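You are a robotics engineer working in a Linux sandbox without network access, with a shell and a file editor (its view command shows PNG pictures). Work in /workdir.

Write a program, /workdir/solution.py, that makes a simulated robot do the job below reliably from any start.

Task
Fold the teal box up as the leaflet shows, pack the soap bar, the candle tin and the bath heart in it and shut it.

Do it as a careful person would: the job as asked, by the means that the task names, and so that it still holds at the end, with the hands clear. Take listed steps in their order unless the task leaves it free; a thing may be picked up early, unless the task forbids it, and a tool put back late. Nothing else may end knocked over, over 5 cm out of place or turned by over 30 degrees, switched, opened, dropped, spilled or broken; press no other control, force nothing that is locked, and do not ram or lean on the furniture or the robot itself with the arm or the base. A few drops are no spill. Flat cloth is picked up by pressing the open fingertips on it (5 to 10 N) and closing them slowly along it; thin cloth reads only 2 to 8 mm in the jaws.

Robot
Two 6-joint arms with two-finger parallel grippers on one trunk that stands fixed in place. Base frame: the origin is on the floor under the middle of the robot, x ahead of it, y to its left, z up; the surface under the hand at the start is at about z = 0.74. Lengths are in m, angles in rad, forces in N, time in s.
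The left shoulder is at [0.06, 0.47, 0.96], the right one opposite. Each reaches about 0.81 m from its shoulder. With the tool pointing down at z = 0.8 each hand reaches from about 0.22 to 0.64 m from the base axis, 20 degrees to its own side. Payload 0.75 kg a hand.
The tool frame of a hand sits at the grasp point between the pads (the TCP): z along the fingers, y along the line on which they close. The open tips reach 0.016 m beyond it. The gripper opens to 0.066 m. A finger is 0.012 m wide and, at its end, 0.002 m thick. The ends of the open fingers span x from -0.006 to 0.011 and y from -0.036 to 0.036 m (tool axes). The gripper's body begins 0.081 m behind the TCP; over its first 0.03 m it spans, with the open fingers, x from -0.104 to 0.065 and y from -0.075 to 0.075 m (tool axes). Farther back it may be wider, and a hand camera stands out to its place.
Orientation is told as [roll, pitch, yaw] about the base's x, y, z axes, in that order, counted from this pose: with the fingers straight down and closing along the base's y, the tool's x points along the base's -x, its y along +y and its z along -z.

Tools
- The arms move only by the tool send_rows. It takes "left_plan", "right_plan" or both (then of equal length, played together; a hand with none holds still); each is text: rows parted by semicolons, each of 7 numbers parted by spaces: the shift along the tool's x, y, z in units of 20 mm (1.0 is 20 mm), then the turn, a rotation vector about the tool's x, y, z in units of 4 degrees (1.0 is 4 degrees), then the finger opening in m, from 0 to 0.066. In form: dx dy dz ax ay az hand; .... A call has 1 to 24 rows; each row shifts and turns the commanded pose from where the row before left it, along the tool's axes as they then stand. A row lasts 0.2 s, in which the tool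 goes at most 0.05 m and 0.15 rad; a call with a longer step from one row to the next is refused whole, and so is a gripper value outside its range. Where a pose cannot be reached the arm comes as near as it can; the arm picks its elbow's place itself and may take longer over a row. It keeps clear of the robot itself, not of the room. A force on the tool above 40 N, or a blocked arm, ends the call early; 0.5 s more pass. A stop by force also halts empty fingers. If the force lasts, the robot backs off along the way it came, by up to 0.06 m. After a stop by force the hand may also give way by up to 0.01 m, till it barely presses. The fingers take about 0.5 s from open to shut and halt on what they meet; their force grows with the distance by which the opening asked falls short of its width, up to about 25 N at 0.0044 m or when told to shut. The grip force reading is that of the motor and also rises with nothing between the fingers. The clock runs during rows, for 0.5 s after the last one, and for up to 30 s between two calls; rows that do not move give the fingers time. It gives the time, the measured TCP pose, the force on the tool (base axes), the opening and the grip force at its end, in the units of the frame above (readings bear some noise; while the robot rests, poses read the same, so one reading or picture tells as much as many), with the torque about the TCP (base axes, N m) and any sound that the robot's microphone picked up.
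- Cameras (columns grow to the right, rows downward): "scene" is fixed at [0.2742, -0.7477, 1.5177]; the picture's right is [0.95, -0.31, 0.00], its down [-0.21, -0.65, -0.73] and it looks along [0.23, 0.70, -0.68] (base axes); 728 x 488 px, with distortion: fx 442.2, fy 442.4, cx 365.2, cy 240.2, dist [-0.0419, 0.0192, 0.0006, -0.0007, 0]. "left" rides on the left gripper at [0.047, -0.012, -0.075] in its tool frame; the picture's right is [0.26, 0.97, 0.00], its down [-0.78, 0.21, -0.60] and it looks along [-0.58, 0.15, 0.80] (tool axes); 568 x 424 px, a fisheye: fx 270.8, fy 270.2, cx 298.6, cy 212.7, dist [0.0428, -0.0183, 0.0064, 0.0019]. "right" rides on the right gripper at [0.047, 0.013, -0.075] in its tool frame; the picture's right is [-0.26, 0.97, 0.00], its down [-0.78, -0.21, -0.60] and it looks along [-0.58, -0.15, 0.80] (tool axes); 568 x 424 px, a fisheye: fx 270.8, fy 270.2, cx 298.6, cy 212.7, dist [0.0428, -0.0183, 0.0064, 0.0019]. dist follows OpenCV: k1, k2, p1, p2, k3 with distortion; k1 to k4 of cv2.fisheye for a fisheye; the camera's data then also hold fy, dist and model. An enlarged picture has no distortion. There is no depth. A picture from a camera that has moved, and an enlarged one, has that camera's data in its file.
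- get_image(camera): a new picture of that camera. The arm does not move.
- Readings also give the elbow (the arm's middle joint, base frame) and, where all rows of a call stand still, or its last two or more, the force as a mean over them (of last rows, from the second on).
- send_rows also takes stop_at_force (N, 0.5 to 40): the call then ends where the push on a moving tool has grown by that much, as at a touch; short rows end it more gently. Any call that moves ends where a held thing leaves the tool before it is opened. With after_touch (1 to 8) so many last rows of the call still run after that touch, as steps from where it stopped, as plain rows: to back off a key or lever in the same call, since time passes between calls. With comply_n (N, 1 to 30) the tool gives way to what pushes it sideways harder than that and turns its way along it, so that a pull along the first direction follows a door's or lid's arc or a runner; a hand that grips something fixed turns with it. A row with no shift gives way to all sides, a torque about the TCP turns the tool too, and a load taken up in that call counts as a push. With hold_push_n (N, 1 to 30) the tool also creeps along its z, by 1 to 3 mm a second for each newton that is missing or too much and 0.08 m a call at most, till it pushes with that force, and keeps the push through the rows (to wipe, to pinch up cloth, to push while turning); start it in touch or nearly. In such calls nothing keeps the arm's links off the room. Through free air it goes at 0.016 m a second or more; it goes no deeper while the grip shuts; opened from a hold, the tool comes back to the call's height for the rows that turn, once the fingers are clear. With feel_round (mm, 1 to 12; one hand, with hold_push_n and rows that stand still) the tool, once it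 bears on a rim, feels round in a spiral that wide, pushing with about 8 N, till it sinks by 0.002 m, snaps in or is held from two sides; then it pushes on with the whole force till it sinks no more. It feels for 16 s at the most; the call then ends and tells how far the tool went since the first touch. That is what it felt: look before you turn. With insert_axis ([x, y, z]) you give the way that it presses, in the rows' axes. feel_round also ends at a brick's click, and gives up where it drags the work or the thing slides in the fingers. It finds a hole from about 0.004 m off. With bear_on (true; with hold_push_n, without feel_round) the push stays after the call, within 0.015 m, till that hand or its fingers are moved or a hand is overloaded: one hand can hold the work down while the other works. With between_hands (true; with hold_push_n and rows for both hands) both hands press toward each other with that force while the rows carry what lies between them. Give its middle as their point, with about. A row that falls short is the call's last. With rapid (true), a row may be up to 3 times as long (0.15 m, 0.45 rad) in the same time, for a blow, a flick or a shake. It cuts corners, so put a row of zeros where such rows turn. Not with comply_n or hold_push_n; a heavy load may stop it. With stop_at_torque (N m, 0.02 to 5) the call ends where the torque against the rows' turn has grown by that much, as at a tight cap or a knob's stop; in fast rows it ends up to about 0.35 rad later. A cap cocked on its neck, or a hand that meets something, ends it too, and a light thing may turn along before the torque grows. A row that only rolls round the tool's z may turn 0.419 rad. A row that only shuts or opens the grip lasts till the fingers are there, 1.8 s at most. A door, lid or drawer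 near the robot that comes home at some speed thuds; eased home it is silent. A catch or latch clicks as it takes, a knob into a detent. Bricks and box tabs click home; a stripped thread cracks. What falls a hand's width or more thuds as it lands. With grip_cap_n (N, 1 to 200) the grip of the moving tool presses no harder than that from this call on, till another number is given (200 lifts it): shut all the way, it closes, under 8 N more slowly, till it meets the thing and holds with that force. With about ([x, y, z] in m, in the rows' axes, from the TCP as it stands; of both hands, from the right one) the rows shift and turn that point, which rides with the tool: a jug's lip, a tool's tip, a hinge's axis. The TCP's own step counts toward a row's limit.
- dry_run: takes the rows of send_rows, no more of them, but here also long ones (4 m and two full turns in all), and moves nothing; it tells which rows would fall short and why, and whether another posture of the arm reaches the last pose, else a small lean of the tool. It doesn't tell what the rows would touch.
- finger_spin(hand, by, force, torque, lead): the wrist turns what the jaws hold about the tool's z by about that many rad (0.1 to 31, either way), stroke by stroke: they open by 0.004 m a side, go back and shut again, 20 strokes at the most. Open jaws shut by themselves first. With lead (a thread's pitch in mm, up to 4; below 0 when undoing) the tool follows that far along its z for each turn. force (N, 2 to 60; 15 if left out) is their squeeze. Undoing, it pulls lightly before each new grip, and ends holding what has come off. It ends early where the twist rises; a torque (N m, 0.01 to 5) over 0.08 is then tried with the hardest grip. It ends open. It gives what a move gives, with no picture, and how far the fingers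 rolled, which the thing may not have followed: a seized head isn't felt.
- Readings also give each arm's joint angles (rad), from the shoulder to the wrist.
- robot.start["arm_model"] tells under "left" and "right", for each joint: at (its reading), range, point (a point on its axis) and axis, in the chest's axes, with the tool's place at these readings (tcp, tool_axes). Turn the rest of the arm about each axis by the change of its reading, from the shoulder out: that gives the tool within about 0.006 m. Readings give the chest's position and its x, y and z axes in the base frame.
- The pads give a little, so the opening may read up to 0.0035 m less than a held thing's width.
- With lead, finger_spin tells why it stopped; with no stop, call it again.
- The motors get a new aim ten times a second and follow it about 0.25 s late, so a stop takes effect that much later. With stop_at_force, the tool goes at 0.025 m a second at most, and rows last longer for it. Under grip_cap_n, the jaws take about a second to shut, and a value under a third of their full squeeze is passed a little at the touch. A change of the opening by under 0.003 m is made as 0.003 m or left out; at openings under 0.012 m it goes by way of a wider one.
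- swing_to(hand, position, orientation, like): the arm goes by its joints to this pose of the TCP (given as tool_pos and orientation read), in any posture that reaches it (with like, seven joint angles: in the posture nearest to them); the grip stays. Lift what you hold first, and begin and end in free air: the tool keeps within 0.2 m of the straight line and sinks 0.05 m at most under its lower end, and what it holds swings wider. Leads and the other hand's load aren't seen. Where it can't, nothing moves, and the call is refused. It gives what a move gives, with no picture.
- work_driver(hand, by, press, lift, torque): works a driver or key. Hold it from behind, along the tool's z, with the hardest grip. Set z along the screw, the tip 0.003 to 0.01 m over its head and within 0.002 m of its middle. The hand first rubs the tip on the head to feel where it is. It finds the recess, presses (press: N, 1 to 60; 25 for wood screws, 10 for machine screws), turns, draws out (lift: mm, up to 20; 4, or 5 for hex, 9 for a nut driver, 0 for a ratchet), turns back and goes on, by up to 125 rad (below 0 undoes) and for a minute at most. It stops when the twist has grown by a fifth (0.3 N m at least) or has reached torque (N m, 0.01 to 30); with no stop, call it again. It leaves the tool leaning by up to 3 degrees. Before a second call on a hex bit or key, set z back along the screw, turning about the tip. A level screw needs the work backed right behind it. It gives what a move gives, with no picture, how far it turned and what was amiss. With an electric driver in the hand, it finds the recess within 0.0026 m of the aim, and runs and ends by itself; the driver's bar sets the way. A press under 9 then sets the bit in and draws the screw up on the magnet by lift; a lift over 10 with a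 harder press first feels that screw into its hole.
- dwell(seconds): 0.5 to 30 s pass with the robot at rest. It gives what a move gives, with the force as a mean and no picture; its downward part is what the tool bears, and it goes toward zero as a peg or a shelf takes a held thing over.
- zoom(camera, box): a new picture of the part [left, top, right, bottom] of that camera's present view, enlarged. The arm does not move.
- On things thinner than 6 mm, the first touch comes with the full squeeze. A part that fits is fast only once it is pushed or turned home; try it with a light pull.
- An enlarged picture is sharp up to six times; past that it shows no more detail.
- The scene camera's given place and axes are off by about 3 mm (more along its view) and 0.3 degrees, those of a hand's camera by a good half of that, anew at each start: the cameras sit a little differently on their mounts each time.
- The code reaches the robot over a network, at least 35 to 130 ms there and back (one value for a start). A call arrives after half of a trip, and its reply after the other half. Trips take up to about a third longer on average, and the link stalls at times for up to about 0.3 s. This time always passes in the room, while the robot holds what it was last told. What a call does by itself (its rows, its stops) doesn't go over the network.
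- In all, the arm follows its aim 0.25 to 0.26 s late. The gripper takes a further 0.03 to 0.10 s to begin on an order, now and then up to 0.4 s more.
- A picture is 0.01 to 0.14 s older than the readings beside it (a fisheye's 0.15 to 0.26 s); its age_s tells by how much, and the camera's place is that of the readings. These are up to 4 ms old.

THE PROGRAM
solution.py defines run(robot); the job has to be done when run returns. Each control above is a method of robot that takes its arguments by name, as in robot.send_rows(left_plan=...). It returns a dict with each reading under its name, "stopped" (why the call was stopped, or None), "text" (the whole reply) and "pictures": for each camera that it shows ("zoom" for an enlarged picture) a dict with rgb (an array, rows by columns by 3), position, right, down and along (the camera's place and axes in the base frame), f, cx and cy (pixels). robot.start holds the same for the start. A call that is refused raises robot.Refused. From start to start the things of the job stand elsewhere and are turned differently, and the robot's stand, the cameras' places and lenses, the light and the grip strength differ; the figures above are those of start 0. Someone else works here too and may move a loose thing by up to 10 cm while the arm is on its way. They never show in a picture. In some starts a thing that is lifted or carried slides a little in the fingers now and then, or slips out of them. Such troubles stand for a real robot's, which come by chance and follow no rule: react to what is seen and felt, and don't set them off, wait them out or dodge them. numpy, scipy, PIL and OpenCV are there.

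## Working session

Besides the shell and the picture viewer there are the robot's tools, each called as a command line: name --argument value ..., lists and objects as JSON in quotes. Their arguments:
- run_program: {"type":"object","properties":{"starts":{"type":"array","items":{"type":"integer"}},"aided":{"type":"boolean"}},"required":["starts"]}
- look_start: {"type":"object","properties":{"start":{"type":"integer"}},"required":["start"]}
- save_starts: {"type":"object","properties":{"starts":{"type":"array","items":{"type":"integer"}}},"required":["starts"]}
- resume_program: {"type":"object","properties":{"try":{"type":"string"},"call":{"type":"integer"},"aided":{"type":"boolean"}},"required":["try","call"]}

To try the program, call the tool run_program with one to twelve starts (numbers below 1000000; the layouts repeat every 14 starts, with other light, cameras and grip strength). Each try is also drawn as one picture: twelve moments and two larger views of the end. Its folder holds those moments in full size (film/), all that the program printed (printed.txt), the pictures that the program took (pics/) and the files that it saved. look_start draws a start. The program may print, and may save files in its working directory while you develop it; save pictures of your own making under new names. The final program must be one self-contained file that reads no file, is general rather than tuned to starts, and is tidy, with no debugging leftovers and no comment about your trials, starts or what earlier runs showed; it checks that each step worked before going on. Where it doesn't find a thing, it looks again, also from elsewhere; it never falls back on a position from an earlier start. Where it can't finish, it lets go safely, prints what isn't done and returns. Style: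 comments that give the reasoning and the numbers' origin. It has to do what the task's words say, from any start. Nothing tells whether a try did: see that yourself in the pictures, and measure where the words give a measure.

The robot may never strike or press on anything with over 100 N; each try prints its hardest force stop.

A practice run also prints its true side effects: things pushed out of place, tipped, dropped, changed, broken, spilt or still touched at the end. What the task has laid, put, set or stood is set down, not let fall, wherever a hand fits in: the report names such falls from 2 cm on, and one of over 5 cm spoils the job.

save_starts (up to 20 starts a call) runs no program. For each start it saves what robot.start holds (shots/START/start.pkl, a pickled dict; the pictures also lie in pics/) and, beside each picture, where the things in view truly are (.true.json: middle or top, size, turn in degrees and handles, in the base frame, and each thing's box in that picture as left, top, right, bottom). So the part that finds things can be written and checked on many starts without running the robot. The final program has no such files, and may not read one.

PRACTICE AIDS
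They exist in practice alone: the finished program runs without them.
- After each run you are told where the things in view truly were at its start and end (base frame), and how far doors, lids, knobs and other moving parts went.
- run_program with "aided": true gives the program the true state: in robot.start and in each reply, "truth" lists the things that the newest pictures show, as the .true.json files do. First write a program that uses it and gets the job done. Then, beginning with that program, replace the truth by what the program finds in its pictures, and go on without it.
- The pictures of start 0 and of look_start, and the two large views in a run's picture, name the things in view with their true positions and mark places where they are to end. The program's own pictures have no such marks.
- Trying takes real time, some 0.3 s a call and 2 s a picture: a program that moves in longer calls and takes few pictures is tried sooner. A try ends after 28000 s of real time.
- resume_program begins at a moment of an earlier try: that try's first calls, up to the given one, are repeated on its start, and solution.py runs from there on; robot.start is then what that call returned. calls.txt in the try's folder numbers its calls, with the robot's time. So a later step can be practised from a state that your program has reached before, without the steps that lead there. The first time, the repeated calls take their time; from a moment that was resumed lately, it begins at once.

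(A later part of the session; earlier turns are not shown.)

```bash
cd /workdir && ls && wc -l new/*.py && cat new/c_vision.py
```

```text
L
M
MM
S
an1.py
an2.py
an3.py
an4.py
build.py
build2.py
cal.pkl
dev2.py
ed.py
exp
fake.py
fake2.py
fakeall.sh
fing.py
flatfit.py
hinges.py
lay.py
lay2.py
lib.py
lib2.py
lint.py
log.txt
moves.txt
new
new_062
ortho.py
pics
r1.py
r2.py
r3.py
r4.py
runs
sheet.py
shots
solution.py
src
start0
t1.py
t10.py
t11.py
t12.py
t13.py
t14.py
t15.py
t2.py
t3.py
t4.py
t5.py
t6.py
t7.py
t8.py
t9.py
t_find.py
t_pry.py
t_pry2.py
t_soap.py
t_soap2.py
t_wr.py
tr.py
tt.py
view2.py
vv.py
x1.py
x2.py
x3.py
x_pry.py
   255 new/a_geometry.py
   202 new/b_motion.py
   509 new/c_vision.py
   288 new/d_planning.py
   154 new/d_watching.py
   597 new/e_hands.py
   197 new/f_job.py
  2202 total
# ---------------------------------------------------------------- pictures

# The outline of a shut finger in the tool's axes, as the hand's camera shows it.
FINGER_CORNERS = np.array([[-3, 0, 16], [10, 3, 16], [20, 28, -28], [-24, 0, -64], [-24, 45, -64], [22, 0, -78],
                           [22, 45, -78]]) / 1000


def disc(radius):
    return cv2.getStructuringElement(cv2.MORPH_ELLIPSE, (2 * radius + 1,) * 2)


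def thick(mask, radius):
    """A mask without its thin parts."""
    return cv2.morphologyEx(mask.astype(np.uint8), cv2.MORPH_OPEN, disc(radius))


def sample(image, pixels):
    """An image's values at an array of pixels; 0 outside."""
    flat = pixels.reshape(-1, 2).astype(np.float32)
    rows = np.vstack([flat, np.zeros((-len(flat) % 1000, 2), np.float32)]).reshape(-1, 1000, 2)
    values = cv2.remap(image.astype(np.float32, copy=False), rows, None, cv2.INTER_LINEAR)
    return values.ravel()[:len(flat)].reshape(pixels.shape[:-1])


def camera_on(tool, lens, mount):
    """A hand camera's place, from its nominal place on the tool and the error of its mount."""
    return Pose(tool.p + tool.R @ (lens.p + mount[:3]), tool.R @ turn(mount[3:]) @ lens.R)


def corrected(camera, error):
    return Pose(camera.p + error[:3], turn(error[3:]) @ camera.R)


class View:
    """A picture with its camera, sorted by colour."""

    def __init__(self, name, picture, arm=None):
        self.name, self.fisheye, self.dist = name, picture['model'] == 'fisheye', np.array(picture['dist'])
        self.focal, self.centre = np.array([picture['f'], picture['fy']]), np.array([picture['cx'], picture['cy']])
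        self.told = self.camera = Pose(np.array(picture['position']),
                                       np.array([picture['right'], picture['down'], picture['along']]).T)
        if arm:
            tool = arm.reading
            self.q, self.lens = arm.q, Pose(tool.R.T @ (self.told.p - tool.p), tool.R.T @ self.told.R)
        rgb = cv2.GaussianBlur(picture['rgb'].astype(np.float32), (0, 0), 0.7)
        # The table is the large, bright and nearly grey part of every picture, so it gives the white balance.
        light = rgb.mean(-1)
        grey = np.ptp(rgb, axis=-1) < 0.25 * light
        self.rgb = rgb / np.median(rgb[grey & (light > 0.75 * np.percentile(light[grey], 90))], axis=0)
        self.light = self.rgb.mean(-1)
        self.cyan = self.rgb[..., 1:].mean(-1) - self.rgb[..., 0]
        # This ratio is 0 on the table, about 0.5 on teal in light and in shade, and below 0 on the brown cut edges.
        tint = self.cyan / (self.light + 0.06)
        self.teal = np.clip(tint / 0.37, 0, 1)
        self.table = (np.abs(tint) < 0.12) & (self.light > 0.55)
        # Fingers, arms, the gifts and the lid's print tell nothing about the box.
        solid = self.teal > 0.6
        foreign = thick(~solid & (~self.table | binary_fill_holes(solid)), 3)
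        if arm:     # the glossy fingers can mirror the teal and the table
            foreign |= self.fingers(arm.width)
        self.known = 1 - cv2.dilate(foreign, disc(3)).astype(np.float32)
        self.open = np.ones_like(self.known)

    def fingers(self, gap):
        mask = np.zeros(self.light.shape, np.uint8)
        edges = np.vstack([np.linspace(a, b, 6) for a, b in itertools.combinations(FINGER_CORNERS, 2)])
        for side in (1, -1):
            pixels = self.project((edges + [0, gap / 2, 0]) * [1, side, 1], self.lens)
            cv2.fillConvexPoly(mask, cv2.convexHull(np.round(pixels).astype(np.int32)), 1)
        return mask

    def posed(self, rig):
        """Put the camera where the calibration says."""
        if self.name == 'scene':
            self.camera = corrected(self.told, rig.scene_error)
        else:
            arm = rig.arms[self.name]
            self.camera = camera_on(arm.chain.pose(self.q + arm.offset), self.lens, arm.mount)
        return self

    def project(self, points, camera=None):
        camera, d = camera or self.camera, self.dist
        x, y, z = np.moveaxis((points - camera.p) @ camera.R, -1, 0)
        if self.fisheye:
            r = np.hypot(x, y) + 1e-12
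            angle = np.arctan2(r, z)
            s = np.minimum(angle, 1.6) ** 2
            k = angle * (1 + s * (d[0] + s * (d[1] + s * (d[2] + s * d[3])))) / r
            x, y = x * k, y * k
        else:
            x, y = x / np.maximum(z, 1e-3), y / np.maximum(z, 1e-3)
            s = np.minimum(x * x + y * y, 2.)
            k = 1 + s * (d[0] + s * (d[1] + s * d[4]))
            x, y = x * k + 2 * d[2] * x * y + d[3] * (s + 2 * x * x), y * k + d[2] * (s + 2 * y * y) + 2 * d[3] * x * y
        return np.stack([x, y], -1) * self.focal + self.centre

    def votes(self, blur):
        """+1 on teal, -1 on the table, 0 on all else."""
        return cv2.GaussianBlur((2 * self.teal - 1) * self.known, (0, 0), blur)

    def ignore(self, outline):
        for image in (self.known, self.open):
            cv2.fillPoly(image, [np.round(self.project(outline)).astype(np.int32)], 0)

    def hide(self, foot, gift):
        """Leave a gift out of what counts for or against the box: the tin's pale label would pass for table."""
        rim = [np.r_[np.multiply(cos_sin(angle), gift.radius + 0.006), z]
               for angle in range(0, 360, 20) for z in (0, gift.height)]
        cv2.fillConvexPoly(self.known, cv2.convexHull(np.round(self.project(foot + rim)).astype(np.int32)), 0)


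# ---------------------------------------------------------------- following the box

RIM_FROM, RIM_TO, RIM_OUT, RIM_PANEL, RIM_CUT = rim_pieces(0.02)    # short enough to stay straight in a fisheye


def draw_box(view, box, corner, size, scale):
    """A part of the view as it should look: 255 on the box's teal faces, 0 round it."""
    origins, axes = map(np.array, zip(*box.frames.values()))
    eye = np.einsum('kij,ki->kj', axes, view.camera.p - origins)
    a, b = (origins[RIM_PANEL] + np.einsum('nij,nj->ni', axes[RIM_PANEL], end) for end in (RIM_FROM, RIM_TO))
    near = (axes[:, :, 2] * HALF * np.sign(eye[:, 2:]))[RIM_PANEL]
    edges = (view.project(np.stack([a + near, b + near, b - near, a - near], 1)) - corner + 0.5) * scale - 0.5
    edges = np.round(edges * 16).astype(np.int32)
    facing = ((eye[RIM_PANEL] - RIM_FROM) * RIM_OUT).sum(1) > 0
    cut = facing & RIM_CUT
    # A cut edge is hidden where the line from it to the camera goes through a panel.
    middle = np.einsum('kij,nki->nkj', axes, (a + b)[cut, None] / 2 - origins)
    part = middle[..., 2] / (middle[..., 2] - eye[:, 2])
    hit = middle + part[..., None] * (eye - middle)
    inside = ((hit > PANEL_LOW) & (hit < PANEL_HIGH))[..., :2].all(-1)
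    hidden = ((part > 0) & (part < 1) & (np.abs(middle[..., 2]) > 0.001) & inside).any(1)
    image = np.zeros((int(size[1] * scale), int(size[0] * scale)), np.uint8)
    for number in range(len(PANELS)):
        cv2.fillPoly(image, [edges[RIM_PANEL == number, 0]], 255, shift=4)
    brown = np.zeros_like(image)
    for canvas, quads in ((image, edges[facing & ~RIM_CUT]), (brown, edges[cut][~hidden])):
        for quad in quads:
            cv2.fillConvexPoly(canvas, quad, 255, shift=4)
    # A cut edge is only a pixel or two wide, so that teal behind it blurs into it.
    return np.where(brown > 0, image // 2, image)


def silhouette(view, box):
    return draw_box(view, box, 0, view.teal.shape[::-1], 1) > 0


def wrongness(views, box, tolerance=0.005):
    """The share of the box's visible area in which model and pictures disagree over more than the tolerance."""
    wrong = area = 0
    for view in views:
        drawn, seen = silhouette(view, box), view.teal > 0.5
        radius = round(tolerance / 2 * np.clip(view.focal[0] / box.distance(view.camera.p), 800, 3200))
        wrong += (thick(drawn != seen, radius) * view.known).sum()
        area += ((drawn | seen) * view.known).sum()
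    return wrong / (area + 6000)


class Comparison:
    """Compares drawings of the box with the views round its believed place, `coarse` pixels to a cell."""

    def __init__(self, views, box, coarse):
        self.coarse, self.parts = coarse, []
        for view in views:
            pixels = view.project(box.corners())
            corner = np.maximum(pixels.min(0) - 16 * coarse, 0).astype(int)
            size = (np.minimum(pixels.max(0) + 16 * coarse, view.teal.shape[::-1]) - corner).astype(int) // 4 * 4
            if size.min() >= 16:
                window = np.s_[corner[1]:corner[1] + size[1], corner[0]:corner[0] + size[0]]
                self.parts.append((view, corner, size, *(self.cells(x[window], size) for x in (view.teal, view.known))))

    def cells(self, image, size):
        return cv2.resize(image, tuple(size // self.coarse), interpolation=cv2.INTER_AREA).astype(np.float32)

    def errors(self, box):
        errors = [np.zeros(1)]
        for view, corner, size, teal, known in self.parts:
            drawn = self.cells(draw_box(view, box, corner, size, 2 / self.coarse), size) / 255
            errors.append(cv2.GaussianBlur((drawn - teal) * known, (0, 0), 1.2).ravel())
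        return np.concatenate(errors) * self.coarse

    def cost(self, box):
        return np.square(self.errors(box)).sum()


def fit_box(views, box, doubts):
    """Gauss-Newton, coarse to fine, for the pose and for the creases in `doubts` (how far off each may be)."""
    names = list(doubts)
    x = first = np.r_[box.pose, [box[name] for name in names]]
    # What the pictures do not show stays as believed; one doubt's worth of change weighs as much as 3 wrong pixels.
    prior = 3 / np.r_[0.01, 0.01, 0.06, list(doubts.values())] ** 2

    def model(x):
        return Box(x[:3], {**box.angles, **dict(zip(names, x[3:]))})

    for coarse in (4, 2, 1):
        comparison = Comparison(views, model(x), coarse)
        # Each of these steps moves the box's outline by about a cell.
        step = coarse * np.r_[0.0008, 0.0008, 0.004, [0.4 if name in ('back', 'lid') else 1.5 for name in names]]

        def cost(x):
            return comparison.cost(model(x)) + prior @ (x - first) ** 2

        for _ in range(8):
            J = np.array([comparison.errors(model(x + d)) - comparison.errors(model(x - d)) for d in np.diag(step)]) / 2
            change = step * np.linalg.solve(J @ J.T + np.diag(prior * step ** 2),
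                                            J @ comparison.errors(model(x)) + prior * step * (x - first))
            costs = [cost(x - k * change) for k in (0, 0.5, 1, 2)]
            x = x - (0, 0.5, 1, 2)[np.argmin(costs)] * change
            if costs[0] - min(costs) < 1:
                break
    return model(x)


def scan_creases(views, box, names):
    """Try each of these creases through its whole range, since a fold may have taken or not."""
    comparison = Comparison(views, box, 2)
    for name in names:
        low, step = (-60 if 'ear' in name else 0), (3 if name in ('back', 'lid') else 5)
        box = min((box.folded({name: angle}) for angle in np.r_[box[name], low:125:step]),
                  key=lambda trial: comparison.cost(trial) + 0.2 * abs(trial[name] - box[name]))
    return box


def search_box(views, box, reach, twist):
    """The pose within `reach` (m) and `twist` (degrees) that puts most of the box on teal."""
    votes = [view.votes(3) for view in views]
    shape = box.placed([0, 0, 0])
    points = np.array([shape.at(name, *1000 * (low + (high - low) * [a, b, 0])[:2])
                       for name, low, high in zip(PANELS, PANEL_LOW, PANEL_HIGH)
                       for a, b in itertools.product((0.15, 0.5, 0.85), repeat=2)])
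    pose = box.pose
    for reach, step, twist, twist_step in ((reach, 0.02, twist, 8), (0.02, 0.004, 8, 2)):
        shifts = np.array(list(itertools.product(np.arange(-reach, reach + 1e-6, step), repeat=2))) + pose[:2]
        found = []
        for yaw in pose[2] + np.radians(np.arange(-twist, twist + 1, twist_step)):
            placed = points @ turn(UP * yaw).T + np.c_[shifts, np.zeros(len(shifts))][:, None]
            score = sum(sample(image, view.project(placed)).sum(1) for view, image in zip(views, votes))
            found.append((score.max(), *shifts[score.argmax()], yaw))
        pose = max(found)[1:]
    return box.placed(pose)


# ---------------------------------------------------------------- calibration

def blank_outline():
    """Points along the flat blank's upper edge, with their outward directions."""
    start, end, out, _, _ = rim_pieces(0.005)
    points = (start + end) / 2
    outlines = [(panel.outline[:, :2] * 1000).astype(np.float32) for panel in PANELS.values()]
    free = [all(cv2.pointPolygonTest(outline, tuple(probe[:2]), False) < 0 for outline in outlines)
            for probe in (points + out * 0.006) * 1000]
    return points[free] + UP * HALF, out[free]


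def find_edges(view, pixels, normals, reach):
    """Along each normal the point where teal gives way to the table, and whether there is a clear one."""
    steps = np.arange(-reach - 3, reach + 3.1, 0.5)
    probes = pixels[:, None] + normals[:, None] * steps[:, None]
    profile = sample(view.cyan, probes)
    fall = profile[:, :-8] - profile[:, 8:]
    start = np.clip(fall.argmax(1), 2, fall.shape[1] - 3) - 2
    window = np.take_along_axis(profile, start[:, None] + np.arange(13), 1)
    high, low = window[:, :1], window[:, -1:]
    share = np.clip((window - low) / np.maximum(high - low, 0.01), 0, 1).sum(1)
    edges = pixels + normals * (steps[start] + 0.5 * share - 0.25)[:, None]
    beyond = sample(view.light, edges[:, None] + normals[:, None] * np.arange(2, 10)[:, None]).max(1)
    in_picture = (sample(view.open, probes) > 0.99).all(1)
    return edges, in_picture & ((high - low > 0.1) & (low < 0.4 * high))[:, 0] & (beyond > 0.55)


class Sighting(NamedTuple):
    view: View
    camera: Pose           # relative to the blank
    weight: np.ndarray     # makes the error of that pose one of unit variance
    support: int           # outline points that fit


def sight_blank(view, box):
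    """Where the camera is relative to the flat blank, from its outline; None if that does not fit."""
    origin, R = box.frames['floor']
    points, out = blank_outline()
    points, out = points @ R.T + origin, out @ R.T
    error = np.zeros(6)
    for reach in (16, 10, 6, 4, 3):
        camera = corrected(view.camera, error)
        pixels = view.project(points, camera)
        along = view.project(points + np.cross(UP, out) * 0.001, camera) - pixels
        normals = along[:, ::-1] * [-1, 1] / (np.linalg.norm(along, axis=1)[:, None] + 1e-12)
        edges, clear = find_edges(view, pixels, normals, reach)
        if clear.sum() < 30:
            return None

        def residuals(error):
            off = view.project(points[clear], corrected(view.camera, error)) - edges[clear]
            return np.r_[(off * normals[clear]).sum(1), error[:3] / 0.02, error[3:] / 0.1]

        fit = least_squares(residuals, error, loss='cauchy', f_scale=max(0.5, reach / 6))
        error = fit.x
    support = int((np.abs(fit.fun[:-6]) < 0.7).sum())
    if support < max(60, 0.8 * clear.sum()):
        return None
    # Edges are good to 0.6 pixels; besides, a hand bends by about 0.5 mm and 0.13 degrees from pose to pose.
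    to_blank = np.kron(np.eye(2), R.T)
    variance = to_blank @ np.linalg.inv(fit.jac.T @ fit.jac) @ to_blank.T * 0.6 ** 2
    variance += np.diag([0.0005] * 3 + [0.0022] * 3) ** 2 * (view.name != 'scene')
    camera = corrected(view.camera, error)
    return Sighting(view, Pose(R.T @ (camera.p - origin), R.T @ camera.R),
                    np.linalg.cholesky(np.linalg.inv(variance)).T, support)


def adjust(rig, sightings):
    """Fit the joints' offsets and the cameras' errors to all sightings. Gives the blank and the sightings' misfits."""
    # The errors to expect: joint offsets and camera mount of each arm, then the scene camera's place.
    arm_spread = np.r_[np.radians([1.2, 0.5, 0.5, 3, 1.2, 2.5]), 0.0015, 0.0015, 0.0025, [0.003] * 3]
    spread = np.r_[arm_spread, arm_spread, [0.004] * 3, [0.005] * 3]

    def residuals(x):
        origin, R, parts = np.r_[x[30:32], TABLE + HALF], turn(UP * x[32]), [x[:30] / spread]
        for view, seen, weight, _ in sightings:
            if view.name == 'scene':
                camera = corrected(view.told, x[24:30])
            else:
                offset, mount = x[:24].reshape(2, 2, 6)[HANDS.index(view.name)]
                camera = camera_on(rig.arms[view.name].chain.pose(view.q + offset), view.lens, mount)
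            parts.append(weight @ np.r_[R.T @ (camera.p - origin) - seen.p, turn_of(R.T @ camera.R @ seen.R.T)])
        return np.concatenate(parts)

    left, right = rig.arms['left'], rig.arms['right']
    camera, seen = sightings[0].view.posed(rig).camera, sightings[0].camera
    R = camera.R @ seen.R.T
    start = np.r_[left.offset, left.mount, right.offset, right.mount, rig.scene_error,
                  (camera.p - R @ seen.p)[:2], np.arctan2(R[1, 0], R[0, 0])]
    fit = least_squares(residuals, start, loss='soft_l1', f_scale=2., x_scale=np.r_[spread, 0.003, 0.003, 0.01],
                        max_nfev=25)
    left.offset, left.mount, right.offset, right.mount, rig.scene_error = fit.x[:30].reshape(5, 6)
    return Box(fit.x[30:]), np.sqrt(np.square(fit.fun[30:]).reshape(-1, 6).mean(1))


# ---------------------------------------------------------------- the other things on the table

CELL = 0.002
GRID = np.stack(np.broadcast_arrays(np.arange(0.1, 0.82, CELL)[:, None], np.arange(-0.68, 0.68, CELL), TABLE), -1)


class Gift(NamedTuple):
    width: float       # between the jaws
    length: float
    height: float
    radius: float      # of the circle round it
    spot: tuple        # its place on the box's floor: mm towards the robot, mm towards the lid
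    bounds: tuple      # within which it may come to lie: least and greatest of each of these
    across: bool       # whether the jaws close across the box there


# The spots leave room for the fingers; the bounds leave 12 mm along the walls for the wings and the flap to come down.
GIFTS = {'soap bar': Gift(0.050, 0.075, 0.024, 0.044, (-23, 22), (-45, -16, 5, 42), True),
         'candle tin': Gift(0.052, 0.052, 0.027, 0.027, (38, 22), (20, 46, 10, 50), False),
         'bath heart': Gift(0.044, 0.046, 0.022, 0.028, (22, -41), (-45, 45, -52, -20), True)}


class Find(NamedTuple):
    point: np.ndarray     # on the table, under the gift's middle
    lines: list           # along which the jaws can close on it
    range: float          # from the camera that saw it


def from_above(view, image, height):
    """An image laid on the grid, `height` over the table; 0 where it is seen at less than 30 degrees."""
    points = GRID + UP * height
    steep = np.linalg.norm(points - view.camera.p, axis=-1) < 2 * (view.camera.p[2] - TABLE - height)
    return sample(image, view.project(points)) * steep


def find_coloured(view, name, expected):
    """The orange soap or the pink heart: a patch of that colour and size with table or box all round it."""
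    gift, (red, green, blue) = GIFTS[name], np.moveaxis(view.rgb, -1, 0)
    if name == 'soap bar':     # with its brown band, but without the brownish shadows
        colour = ((red - blue > 0.17 * red + 0.11) & (red - green > 0.12 * red + 0.02)
                  & (green - blue > 0.25 * (red - blue)))
    else:
        colour = (red - green > 0.2 * red + 0.02) & (blue > green)
    colour = thick(colour, 2)
    # Only the footprint is covered both when the picture is laid on the table and when on the gift's top.
    low, high = from_above(view, colour, 0.001) > 0.5, from_above(view, colour, gift.height - 0.001) > 0.5
    ground = from_above(view, view.table | (view.teal > 0.5), 0.001) > 0.5
    count, labels = cv2.connectedComponents(low.astype(np.uint8))
    lines = np.array([[*cos_sin(angle), 0] for angle in range(0, 180, 3)])
    for label in range(1, count):
        patch = labels == label
        points = GRID[patch & high]
        if not 0.55 < len(points) * CELL ** 2 / (gift.width * gift.length) < 1.4:
            continue
        border = (cv2.dilate(patch.astype(np.uint8), disc(6)) > cv2.dilate(patch.astype(np.uint8), disc(3)))
        middle = points.mean(0)
        along, aside = (points - middle) @ lines.T, (points - middle) @ np.cross(UP, lines).T
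        # A good grip is narrow, and the 12 mm wide pads meet the gift where it sticks out most.
        width, at_pads = np.ptp(along, axis=0), np.ptp(along * (np.abs(aside) < 0.005), axis=0)
        cost = width + 2 * (width - at_pads)
        best = cost.argmin()
        fits = abs(width[best] + CELL - gift.width) < 0.008 and abs(np.ptp(aside[:, best]) - gift.length) < 0.011
        # The border tells a gift from the floor's tiles, but in a shadow it is too dark to count.
        if fits and (ground[border].mean() > 0.45 or expected is not None and np.linalg.norm(middle - expected) < 0.03):
            good = [k for k in range(len(lines))
                    if cost[k] < cost[best] + 0.002 and cost[k] == np.roll(cost, 7 - k)[:15].min()]
            return Find(middle, list(lines[good]), np.linalg.norm(middle - view.camera.p))
    return None


def find_tin(view, expected):
    """The tin mirrors its surroundings and has no colour of its own: look for its pale label within a darker circle."""
    gift = GIFTS['candle tin']
    red, blue = (from_above(view, view.rgb[..., k] * view.open, gift.height) for k in (0, 2))
    plain = cv2.morphologyEx(np.minimum(red, 1.3).astype(np.float32), cv2.MORPH_CLOSE, disc(1))     # without the print
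    x, y = np.mgrid[-12:13, -12:13] * CELL
    lid = (np.hypot(x, y) < 0.0235).astype(np.float32)
    mean, square = (cv2.filter2D(image, -1, lid / lid.sum()) for image in (plain, plain ** 2))
    match = 0
    for c, s in map(cos_sin, range(0, 180, 10)):
        inside = np.minimum(0.0165 - np.abs(x * c + y * s), 0.0125 - np.abs(y * c - x * s))     # it is 33 by 25 mm
        label = np.clip(inside / CELL + 0.5, 0, 1)
        label = (label - label[lid > 0].mean()) / label[lid > 0].std() * lid / lid.sum()
        match = np.maximum(match, cv2.filter2D(plain, -1, label) / np.sqrt(np.abs(square - mean ** 2) + 0.03 ** 2))
    slopes = [np.gradient(cv2.GaussianBlur(np.log(channel + 0.1), (0, 0), 0.6)) for channel in (red, blue)]
    circle, radius = 0, gift.width / 2 / CELL - 0.3
    for c, s in map(cos_sin, range(0, 360, 15)):
        # An edge that runs along the circle counts for it, up to a step of 5 % a cell; one across it counts against.
        radial, tangential = (np.minimum(sum(np.abs(a * dx + b * dy) for dx, dy in slopes) / 0.1, 1)
                              for a, b in ((c, s), (-s, c)))
        shift = np.float32([[1, 0, -radius * s], [0, 1, -radius * c]])
        circle = circle + cv2.warpAffine(radial - tangential, shift, radial.shape[::-1]) / 24
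    pale = (np.ptp(view.rgb, axis=-1) < 0.3 * view.light) & (view.light > 0.5)
    score = match * circle * (cv2.blur(from_above(view, pale, gift.height), (11, 11)) > 0.5)
    if expected is not None:
        score *= 1 + (np.linalg.norm(GRID - expected, axis=-1) < 0.02)
    i, j = np.unravel_index(score.argmax(), score.shape)
    if score[i, j] < 0.28:     # the tin scores 0.3 from close by and 0.6 from afar, other things 0.2 at most
        return None
    peak = np.s_[max(i - 2, 0):i + 3, max(j - 2, 0):j + 3]
    weights = np.maximum(score[peak] - 0.7 * score[i, j], 0)
    middle = np.average(GRID[peak].reshape(-1, 3), 0, weights.ravel())
    return Find(middle, [np.r_[cos_sin(angle), 0] for angle in range(0, 180, 30)],
                np.linalg.norm(middle - view.camera.p))


def find_gift(view, name, expected=None):
    return find_tin(view, expected) if name == 'candle tin' else find_coloured(view, name, expected)


class Leaflet:
    """A card on an easel, 0.42 by 0.3 m, that leans back by 28 degrees; given by the middle of its lower edge."""
    SIZE = np.array([0.21, 0.3])

    def __init__(self, x, y, yaw):
        self.foot = np.array([x, y, TABLE])
        c, s = cos_sin(28)
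        self.axes = turn(UP * yaw) @ np.array([[0, 1, 0], [s, 0, c], [-c, 0, s]]).T     # along, up the card, out of it

    def points(self, along, up):
        return self.foot + np.multiply.outer(along, self.axes[:, 0]) + np.multiply.outer(up, self.axes[:, 1])

    def outline(self):
        """With 3 cm to spare sideways, in short pieces for the fisheye's sake."""
        corners = np.array([[-1.15, 0], [1.15, 0], [1.15, 1.05], [-1.15, 1.05], [-1.15, 0]]) * self.SIZE
        return self.points(*np.vstack(np.linspace(corners[:-1], corners[1:], 8, axis=1)).T)

    def distance(self, points):
        local = (points - self.foot) @ self.axes
        local[..., 0] = np.abs(local[..., 0])
        return np.linalg.norm(np.maximum(local - np.r_[self.SIZE + 0.01, 0], 0), axis=-1)


def find_leaflet(views, box):
    """The leaflet's drawings are teal too: find the leaning plane on which they coincide in all the views."""
    maps = []
    for view in views:
        free = view.known * (1 - cv2.dilate(silhouette(view, box).astype(np.uint8), disc(8)))
        maps.append((cv2.GaussianBlur(view.teal, (0, 0), 1.5) * free, free))
    along, up = np.meshgrid(np.arange(-0.4, 0.4, 0.008), np.arange(0.01, 0.3, 0.008))

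    def agreement(x, yaw):
        points = Leaflet(x, 0, yaw).points(along, up)
        teal, free = np.sum([[sample(image, view.project(points)) for image in pair]
                             for view, pair in zip(views, maps)], 0)
        # Pairs of views that both show teal at a point count for the plane, pairs that differ against it.
        return (teal * np.maximum(teal - 0.7, 0) - 0.5 * teal * (free - teal)), points

    x, yaw = 0.64, 0.
    for reach, places, twist, turns in ((0.2, 21, 0.35, 11), (0.02, 7, 0.05, 3)):
        planes = itertools.product(x + np.linspace(-reach, reach, places), yaw + np.linspace(-twist, twist, turns))
        x, yaw = max(planes, key=lambda plane: agreement(*plane)[0].sum())
    score, points = agreement(x, yaw)
    if (score > 0.5).sum() < 40:
        return None
    middle = Leaflet(x, 0, yaw).points(np.percentile(along[score > 0.5], [2, 98]).mean(), 0.)
    return Leaflet(*middle[:2], yaw)


def table_map(views):
    """Over the grid: how far it is to the nearest cell that is not seen to be table."""
    votes = 0
    for view in views:
        # The robot is dark and may hide either; only the coloured floor and walls speak against the table.
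        coloured = (view.cyan < -0.15 * view.light - 0.02) & (view.light > 0.2)
        votes += from_above(view, (view.table & (view.light > 0.7) | (view.teal > 0.5)) * 1. - coloured, 0)
    table = binary_fill_holes(cv2.GaussianBlur(votes, (0, 0), 3) > 0.3)
    return cv2.distanceTransform(np.pad(table, 1).astype(np.uint8), cv2.DIST_L2, 5)[1:-1, 1:-1] * CELL
```

```bash
cd /workdir && cat t15.py && cat t14.py && cat ed.py
```

```text
from view2 import *
import random
def maps(view):
    gift = GIFTS['candle tin']
    red, blue = (from_above(view, view.rgb[..., k] * view.open, gift.height) for k in (0, 2))
    x, y = np.mgrid[-12:13, -12:13] * CELL
    lid = (np.hypot(x, y) < 0.0235).astype(np.float32)
    out=[]
    for image,floor in ((np.minimum(red,1.3),0.03),(np.minimum(red,1.3)*2-np.minimum(blue,1.3)*1.5,0.03),(np.minimum(red,1.3)*2-np.minimum(blue,1.3),0.03)):
        plain = cv2.morphologyEx(image.astype(np.float32), cv2.MORPH_CLOSE, disc(1))
        mean, square = (cv2.filter2D(i, -1, lid / lid.sum()) for i in (plain, plain ** 2))
        match = 0
        for c, s in map(cos_sin, range(0, 180, 10)):
            inside = np.minimum(0.0165 - np.abs(x * c + y * s), 0.0125 - np.abs(y * c - x * s))
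            label = np.clip(inside / CELL + 0.5, 0, 1)
            label = (label - label[lid > 0].mean()) / label[lid > 0].std() * lid / lid.sum()
            match = np.maximum(match, cv2.filter2D(plain, -1, label) / np.sqrt(np.abs(square - mean ** 2) + floor ** 2))
        out.append(match)
    slopes = [np.gradient(cv2.GaussianBlur(np.log(channel + 0.1), (0, 0), 0.6)) for channel in (red, blue)]
    circle, radius = 0, gift.width / 2 / CELL - 0.3
    for c, s in map(cos_sin, range(0, 360, 15)):
        radial, tangential = (np.minimum(sum(np.abs(a * dx + b * dy) for dx, dy in slopes) / 0.1, 1) for a, b in ((c, s), (-s, c)))
        shift = np.float32([[1, 0, -radius * s], [0, 1, -radius * c]])
        circle = circle + cv2.warpAffine(radial - tangential, shift, radial.shape[::-1]) / 24
    pale = (np.ptp(view.rgb, axis=-1) < 0.3 * view.light) & (view.light > 0.5)
    ok=(cv2.blur(from_above(view, pale, gift.height), (11, 11)) > 0.5)
    return out,circle*ok
items=[]
for f in sorted(glob.glob('runs/0[56]*/v*.pkl')):
    if int(f.split('/')[1][:3])<57 or '066_' in f: continue
    d=pickle.load(open(f,'rb')); T={t['name']:t for t in d['truth'] or []}
    p=None
    if 'candle tin' in T and T['candle tin']['centre'][2]<0.76: p=T['candle tin']['centre'][:2]
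    if '063_start104' in f and any('v%04d'%n in f for n in (409,418,427)): p=[.611,-.376]
    if p is not None: items.append((f,np.r_[p,TABLE],np.linalg.norm(np.r_[p,TABLE]-d['camera'][0]),d['by']))
near=[x for x in items if x[2]<0.23 and x[3].split(':')[0] in('sight','carry')]; far=[x for x in items if 0.23<x[2]<0.42]; random.seed(1)
print(len(items),len(near),len(far))
for grp in (near,random.sample(far,50)):
  rows=[]
  for f,p,r,by in grp:
    v=load(f); ms,circ=maps(v); dist=np.linalg.norm(GRID-p,axis=-1)
    ms.append(np.maximum(ms[0],ms[1]))
    rows.append([circ[dist<0.012].max()]+[(m*circ)[dist<0.012].max() for m in ms]+[(m*circ)[dist>0.03].max() for m in ms])
    if grp is near and min(rows[-1][1:5])<0.25: print(f[5:],by.split(':')[0],' '.join('%.2f'%x for x in rows[-1]))
  rows=np.array(rows)
  for q in (0,10,50,100): print(q,' '.join('%.2f'%x for x in np.percentile(rows,q,axis=0)))
from view2 import *
def dbg(view,name):
    gift,(red,green,blue)=GIFTS[name],np.moveaxis(view.rgb,-1,0)
    colour=((red - blue > 0.17 * red + 0.11) & (red - green > 0.12 * red + 0.02) & (green - blue > 0.25 * (red - blue)))
    colour=thick(colour,2)
    low, high = from_above(view, colour, 0.001) > 0.5, from_above(view, colour, gift.height - 0.001) > 0.5
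    ground = from_above(view, view.table | (view.teal > 0.5), 0.001) > 0.5
    count, labels = cv2.connectedComponents(low.astype(np.uint8))
    lines = np.array([[*cos_sin(angle), 0] for angle in range(0, 180, 3)])
    for label in range(1,count):
        patch=labels==label; points=GRID[patch&high]
        if len(points)<50: continue
        border = (cv2.dilate(patch.astype(np.uint8), disc(6)) > cv2.dilate(patch.astype(np.uint8), disc(3)))
        middle=points.mean(0); along, aside = (points - middle) @ lines.T, (points - middle) @ np.cross(UP, lines).T
        width, at_pads = np.ptp(along, axis=0), np.ptp(along * (np.abs(aside) < 0.005), axis=0)
        best=(width+2*(width-at_pads)).argmin()
        print(middle[:2].round(3),'area %.2f w %.0f l %.0f ground %.2f'%(len(points)*CELL**2/(gift.width*gift.length),width[best]*1000+2,np.ptp(aside[:,best])*1000,ground[border].mean()))
    return colour
if __name__=='__main__':
  ims=[]
  for n in (3,4,26,30,39,42):
    v=load(glob.glob('runs/063_start103/v%04d_*'%n)[0]); print(n); c=dbg(v,'soap bar')
    im=overlay(v,None,True); im[c>cv2.erode(c,disc(1))]=(255,0,0); p=v.project(np.array([.231,.29,.75])).astype(int)
    ims.append(cv2.resize(cv2.getRectSubPix(im,(130,130),(float(p[0]),float(p[1]))),(390,390)))
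  cv2.imwrite('pics/s.png',np.vstack([np.hstack(ims[:3]),np.hstack(ims[3:])]))
def sub(p,a,b):
    s=open(p).read(); assert s.count(a)==1,(p,a,s.count(a)); open(p,'w').write(s.replace(a,b))
a,b,c,d,e,f=['/workdir/new/'+x for x in ('a_geometry.py','b_motion.py','c_vision.py','d_planning.py','e_hands.py','f_job.py')]
w='/workdir/new/d_watching.py'
```

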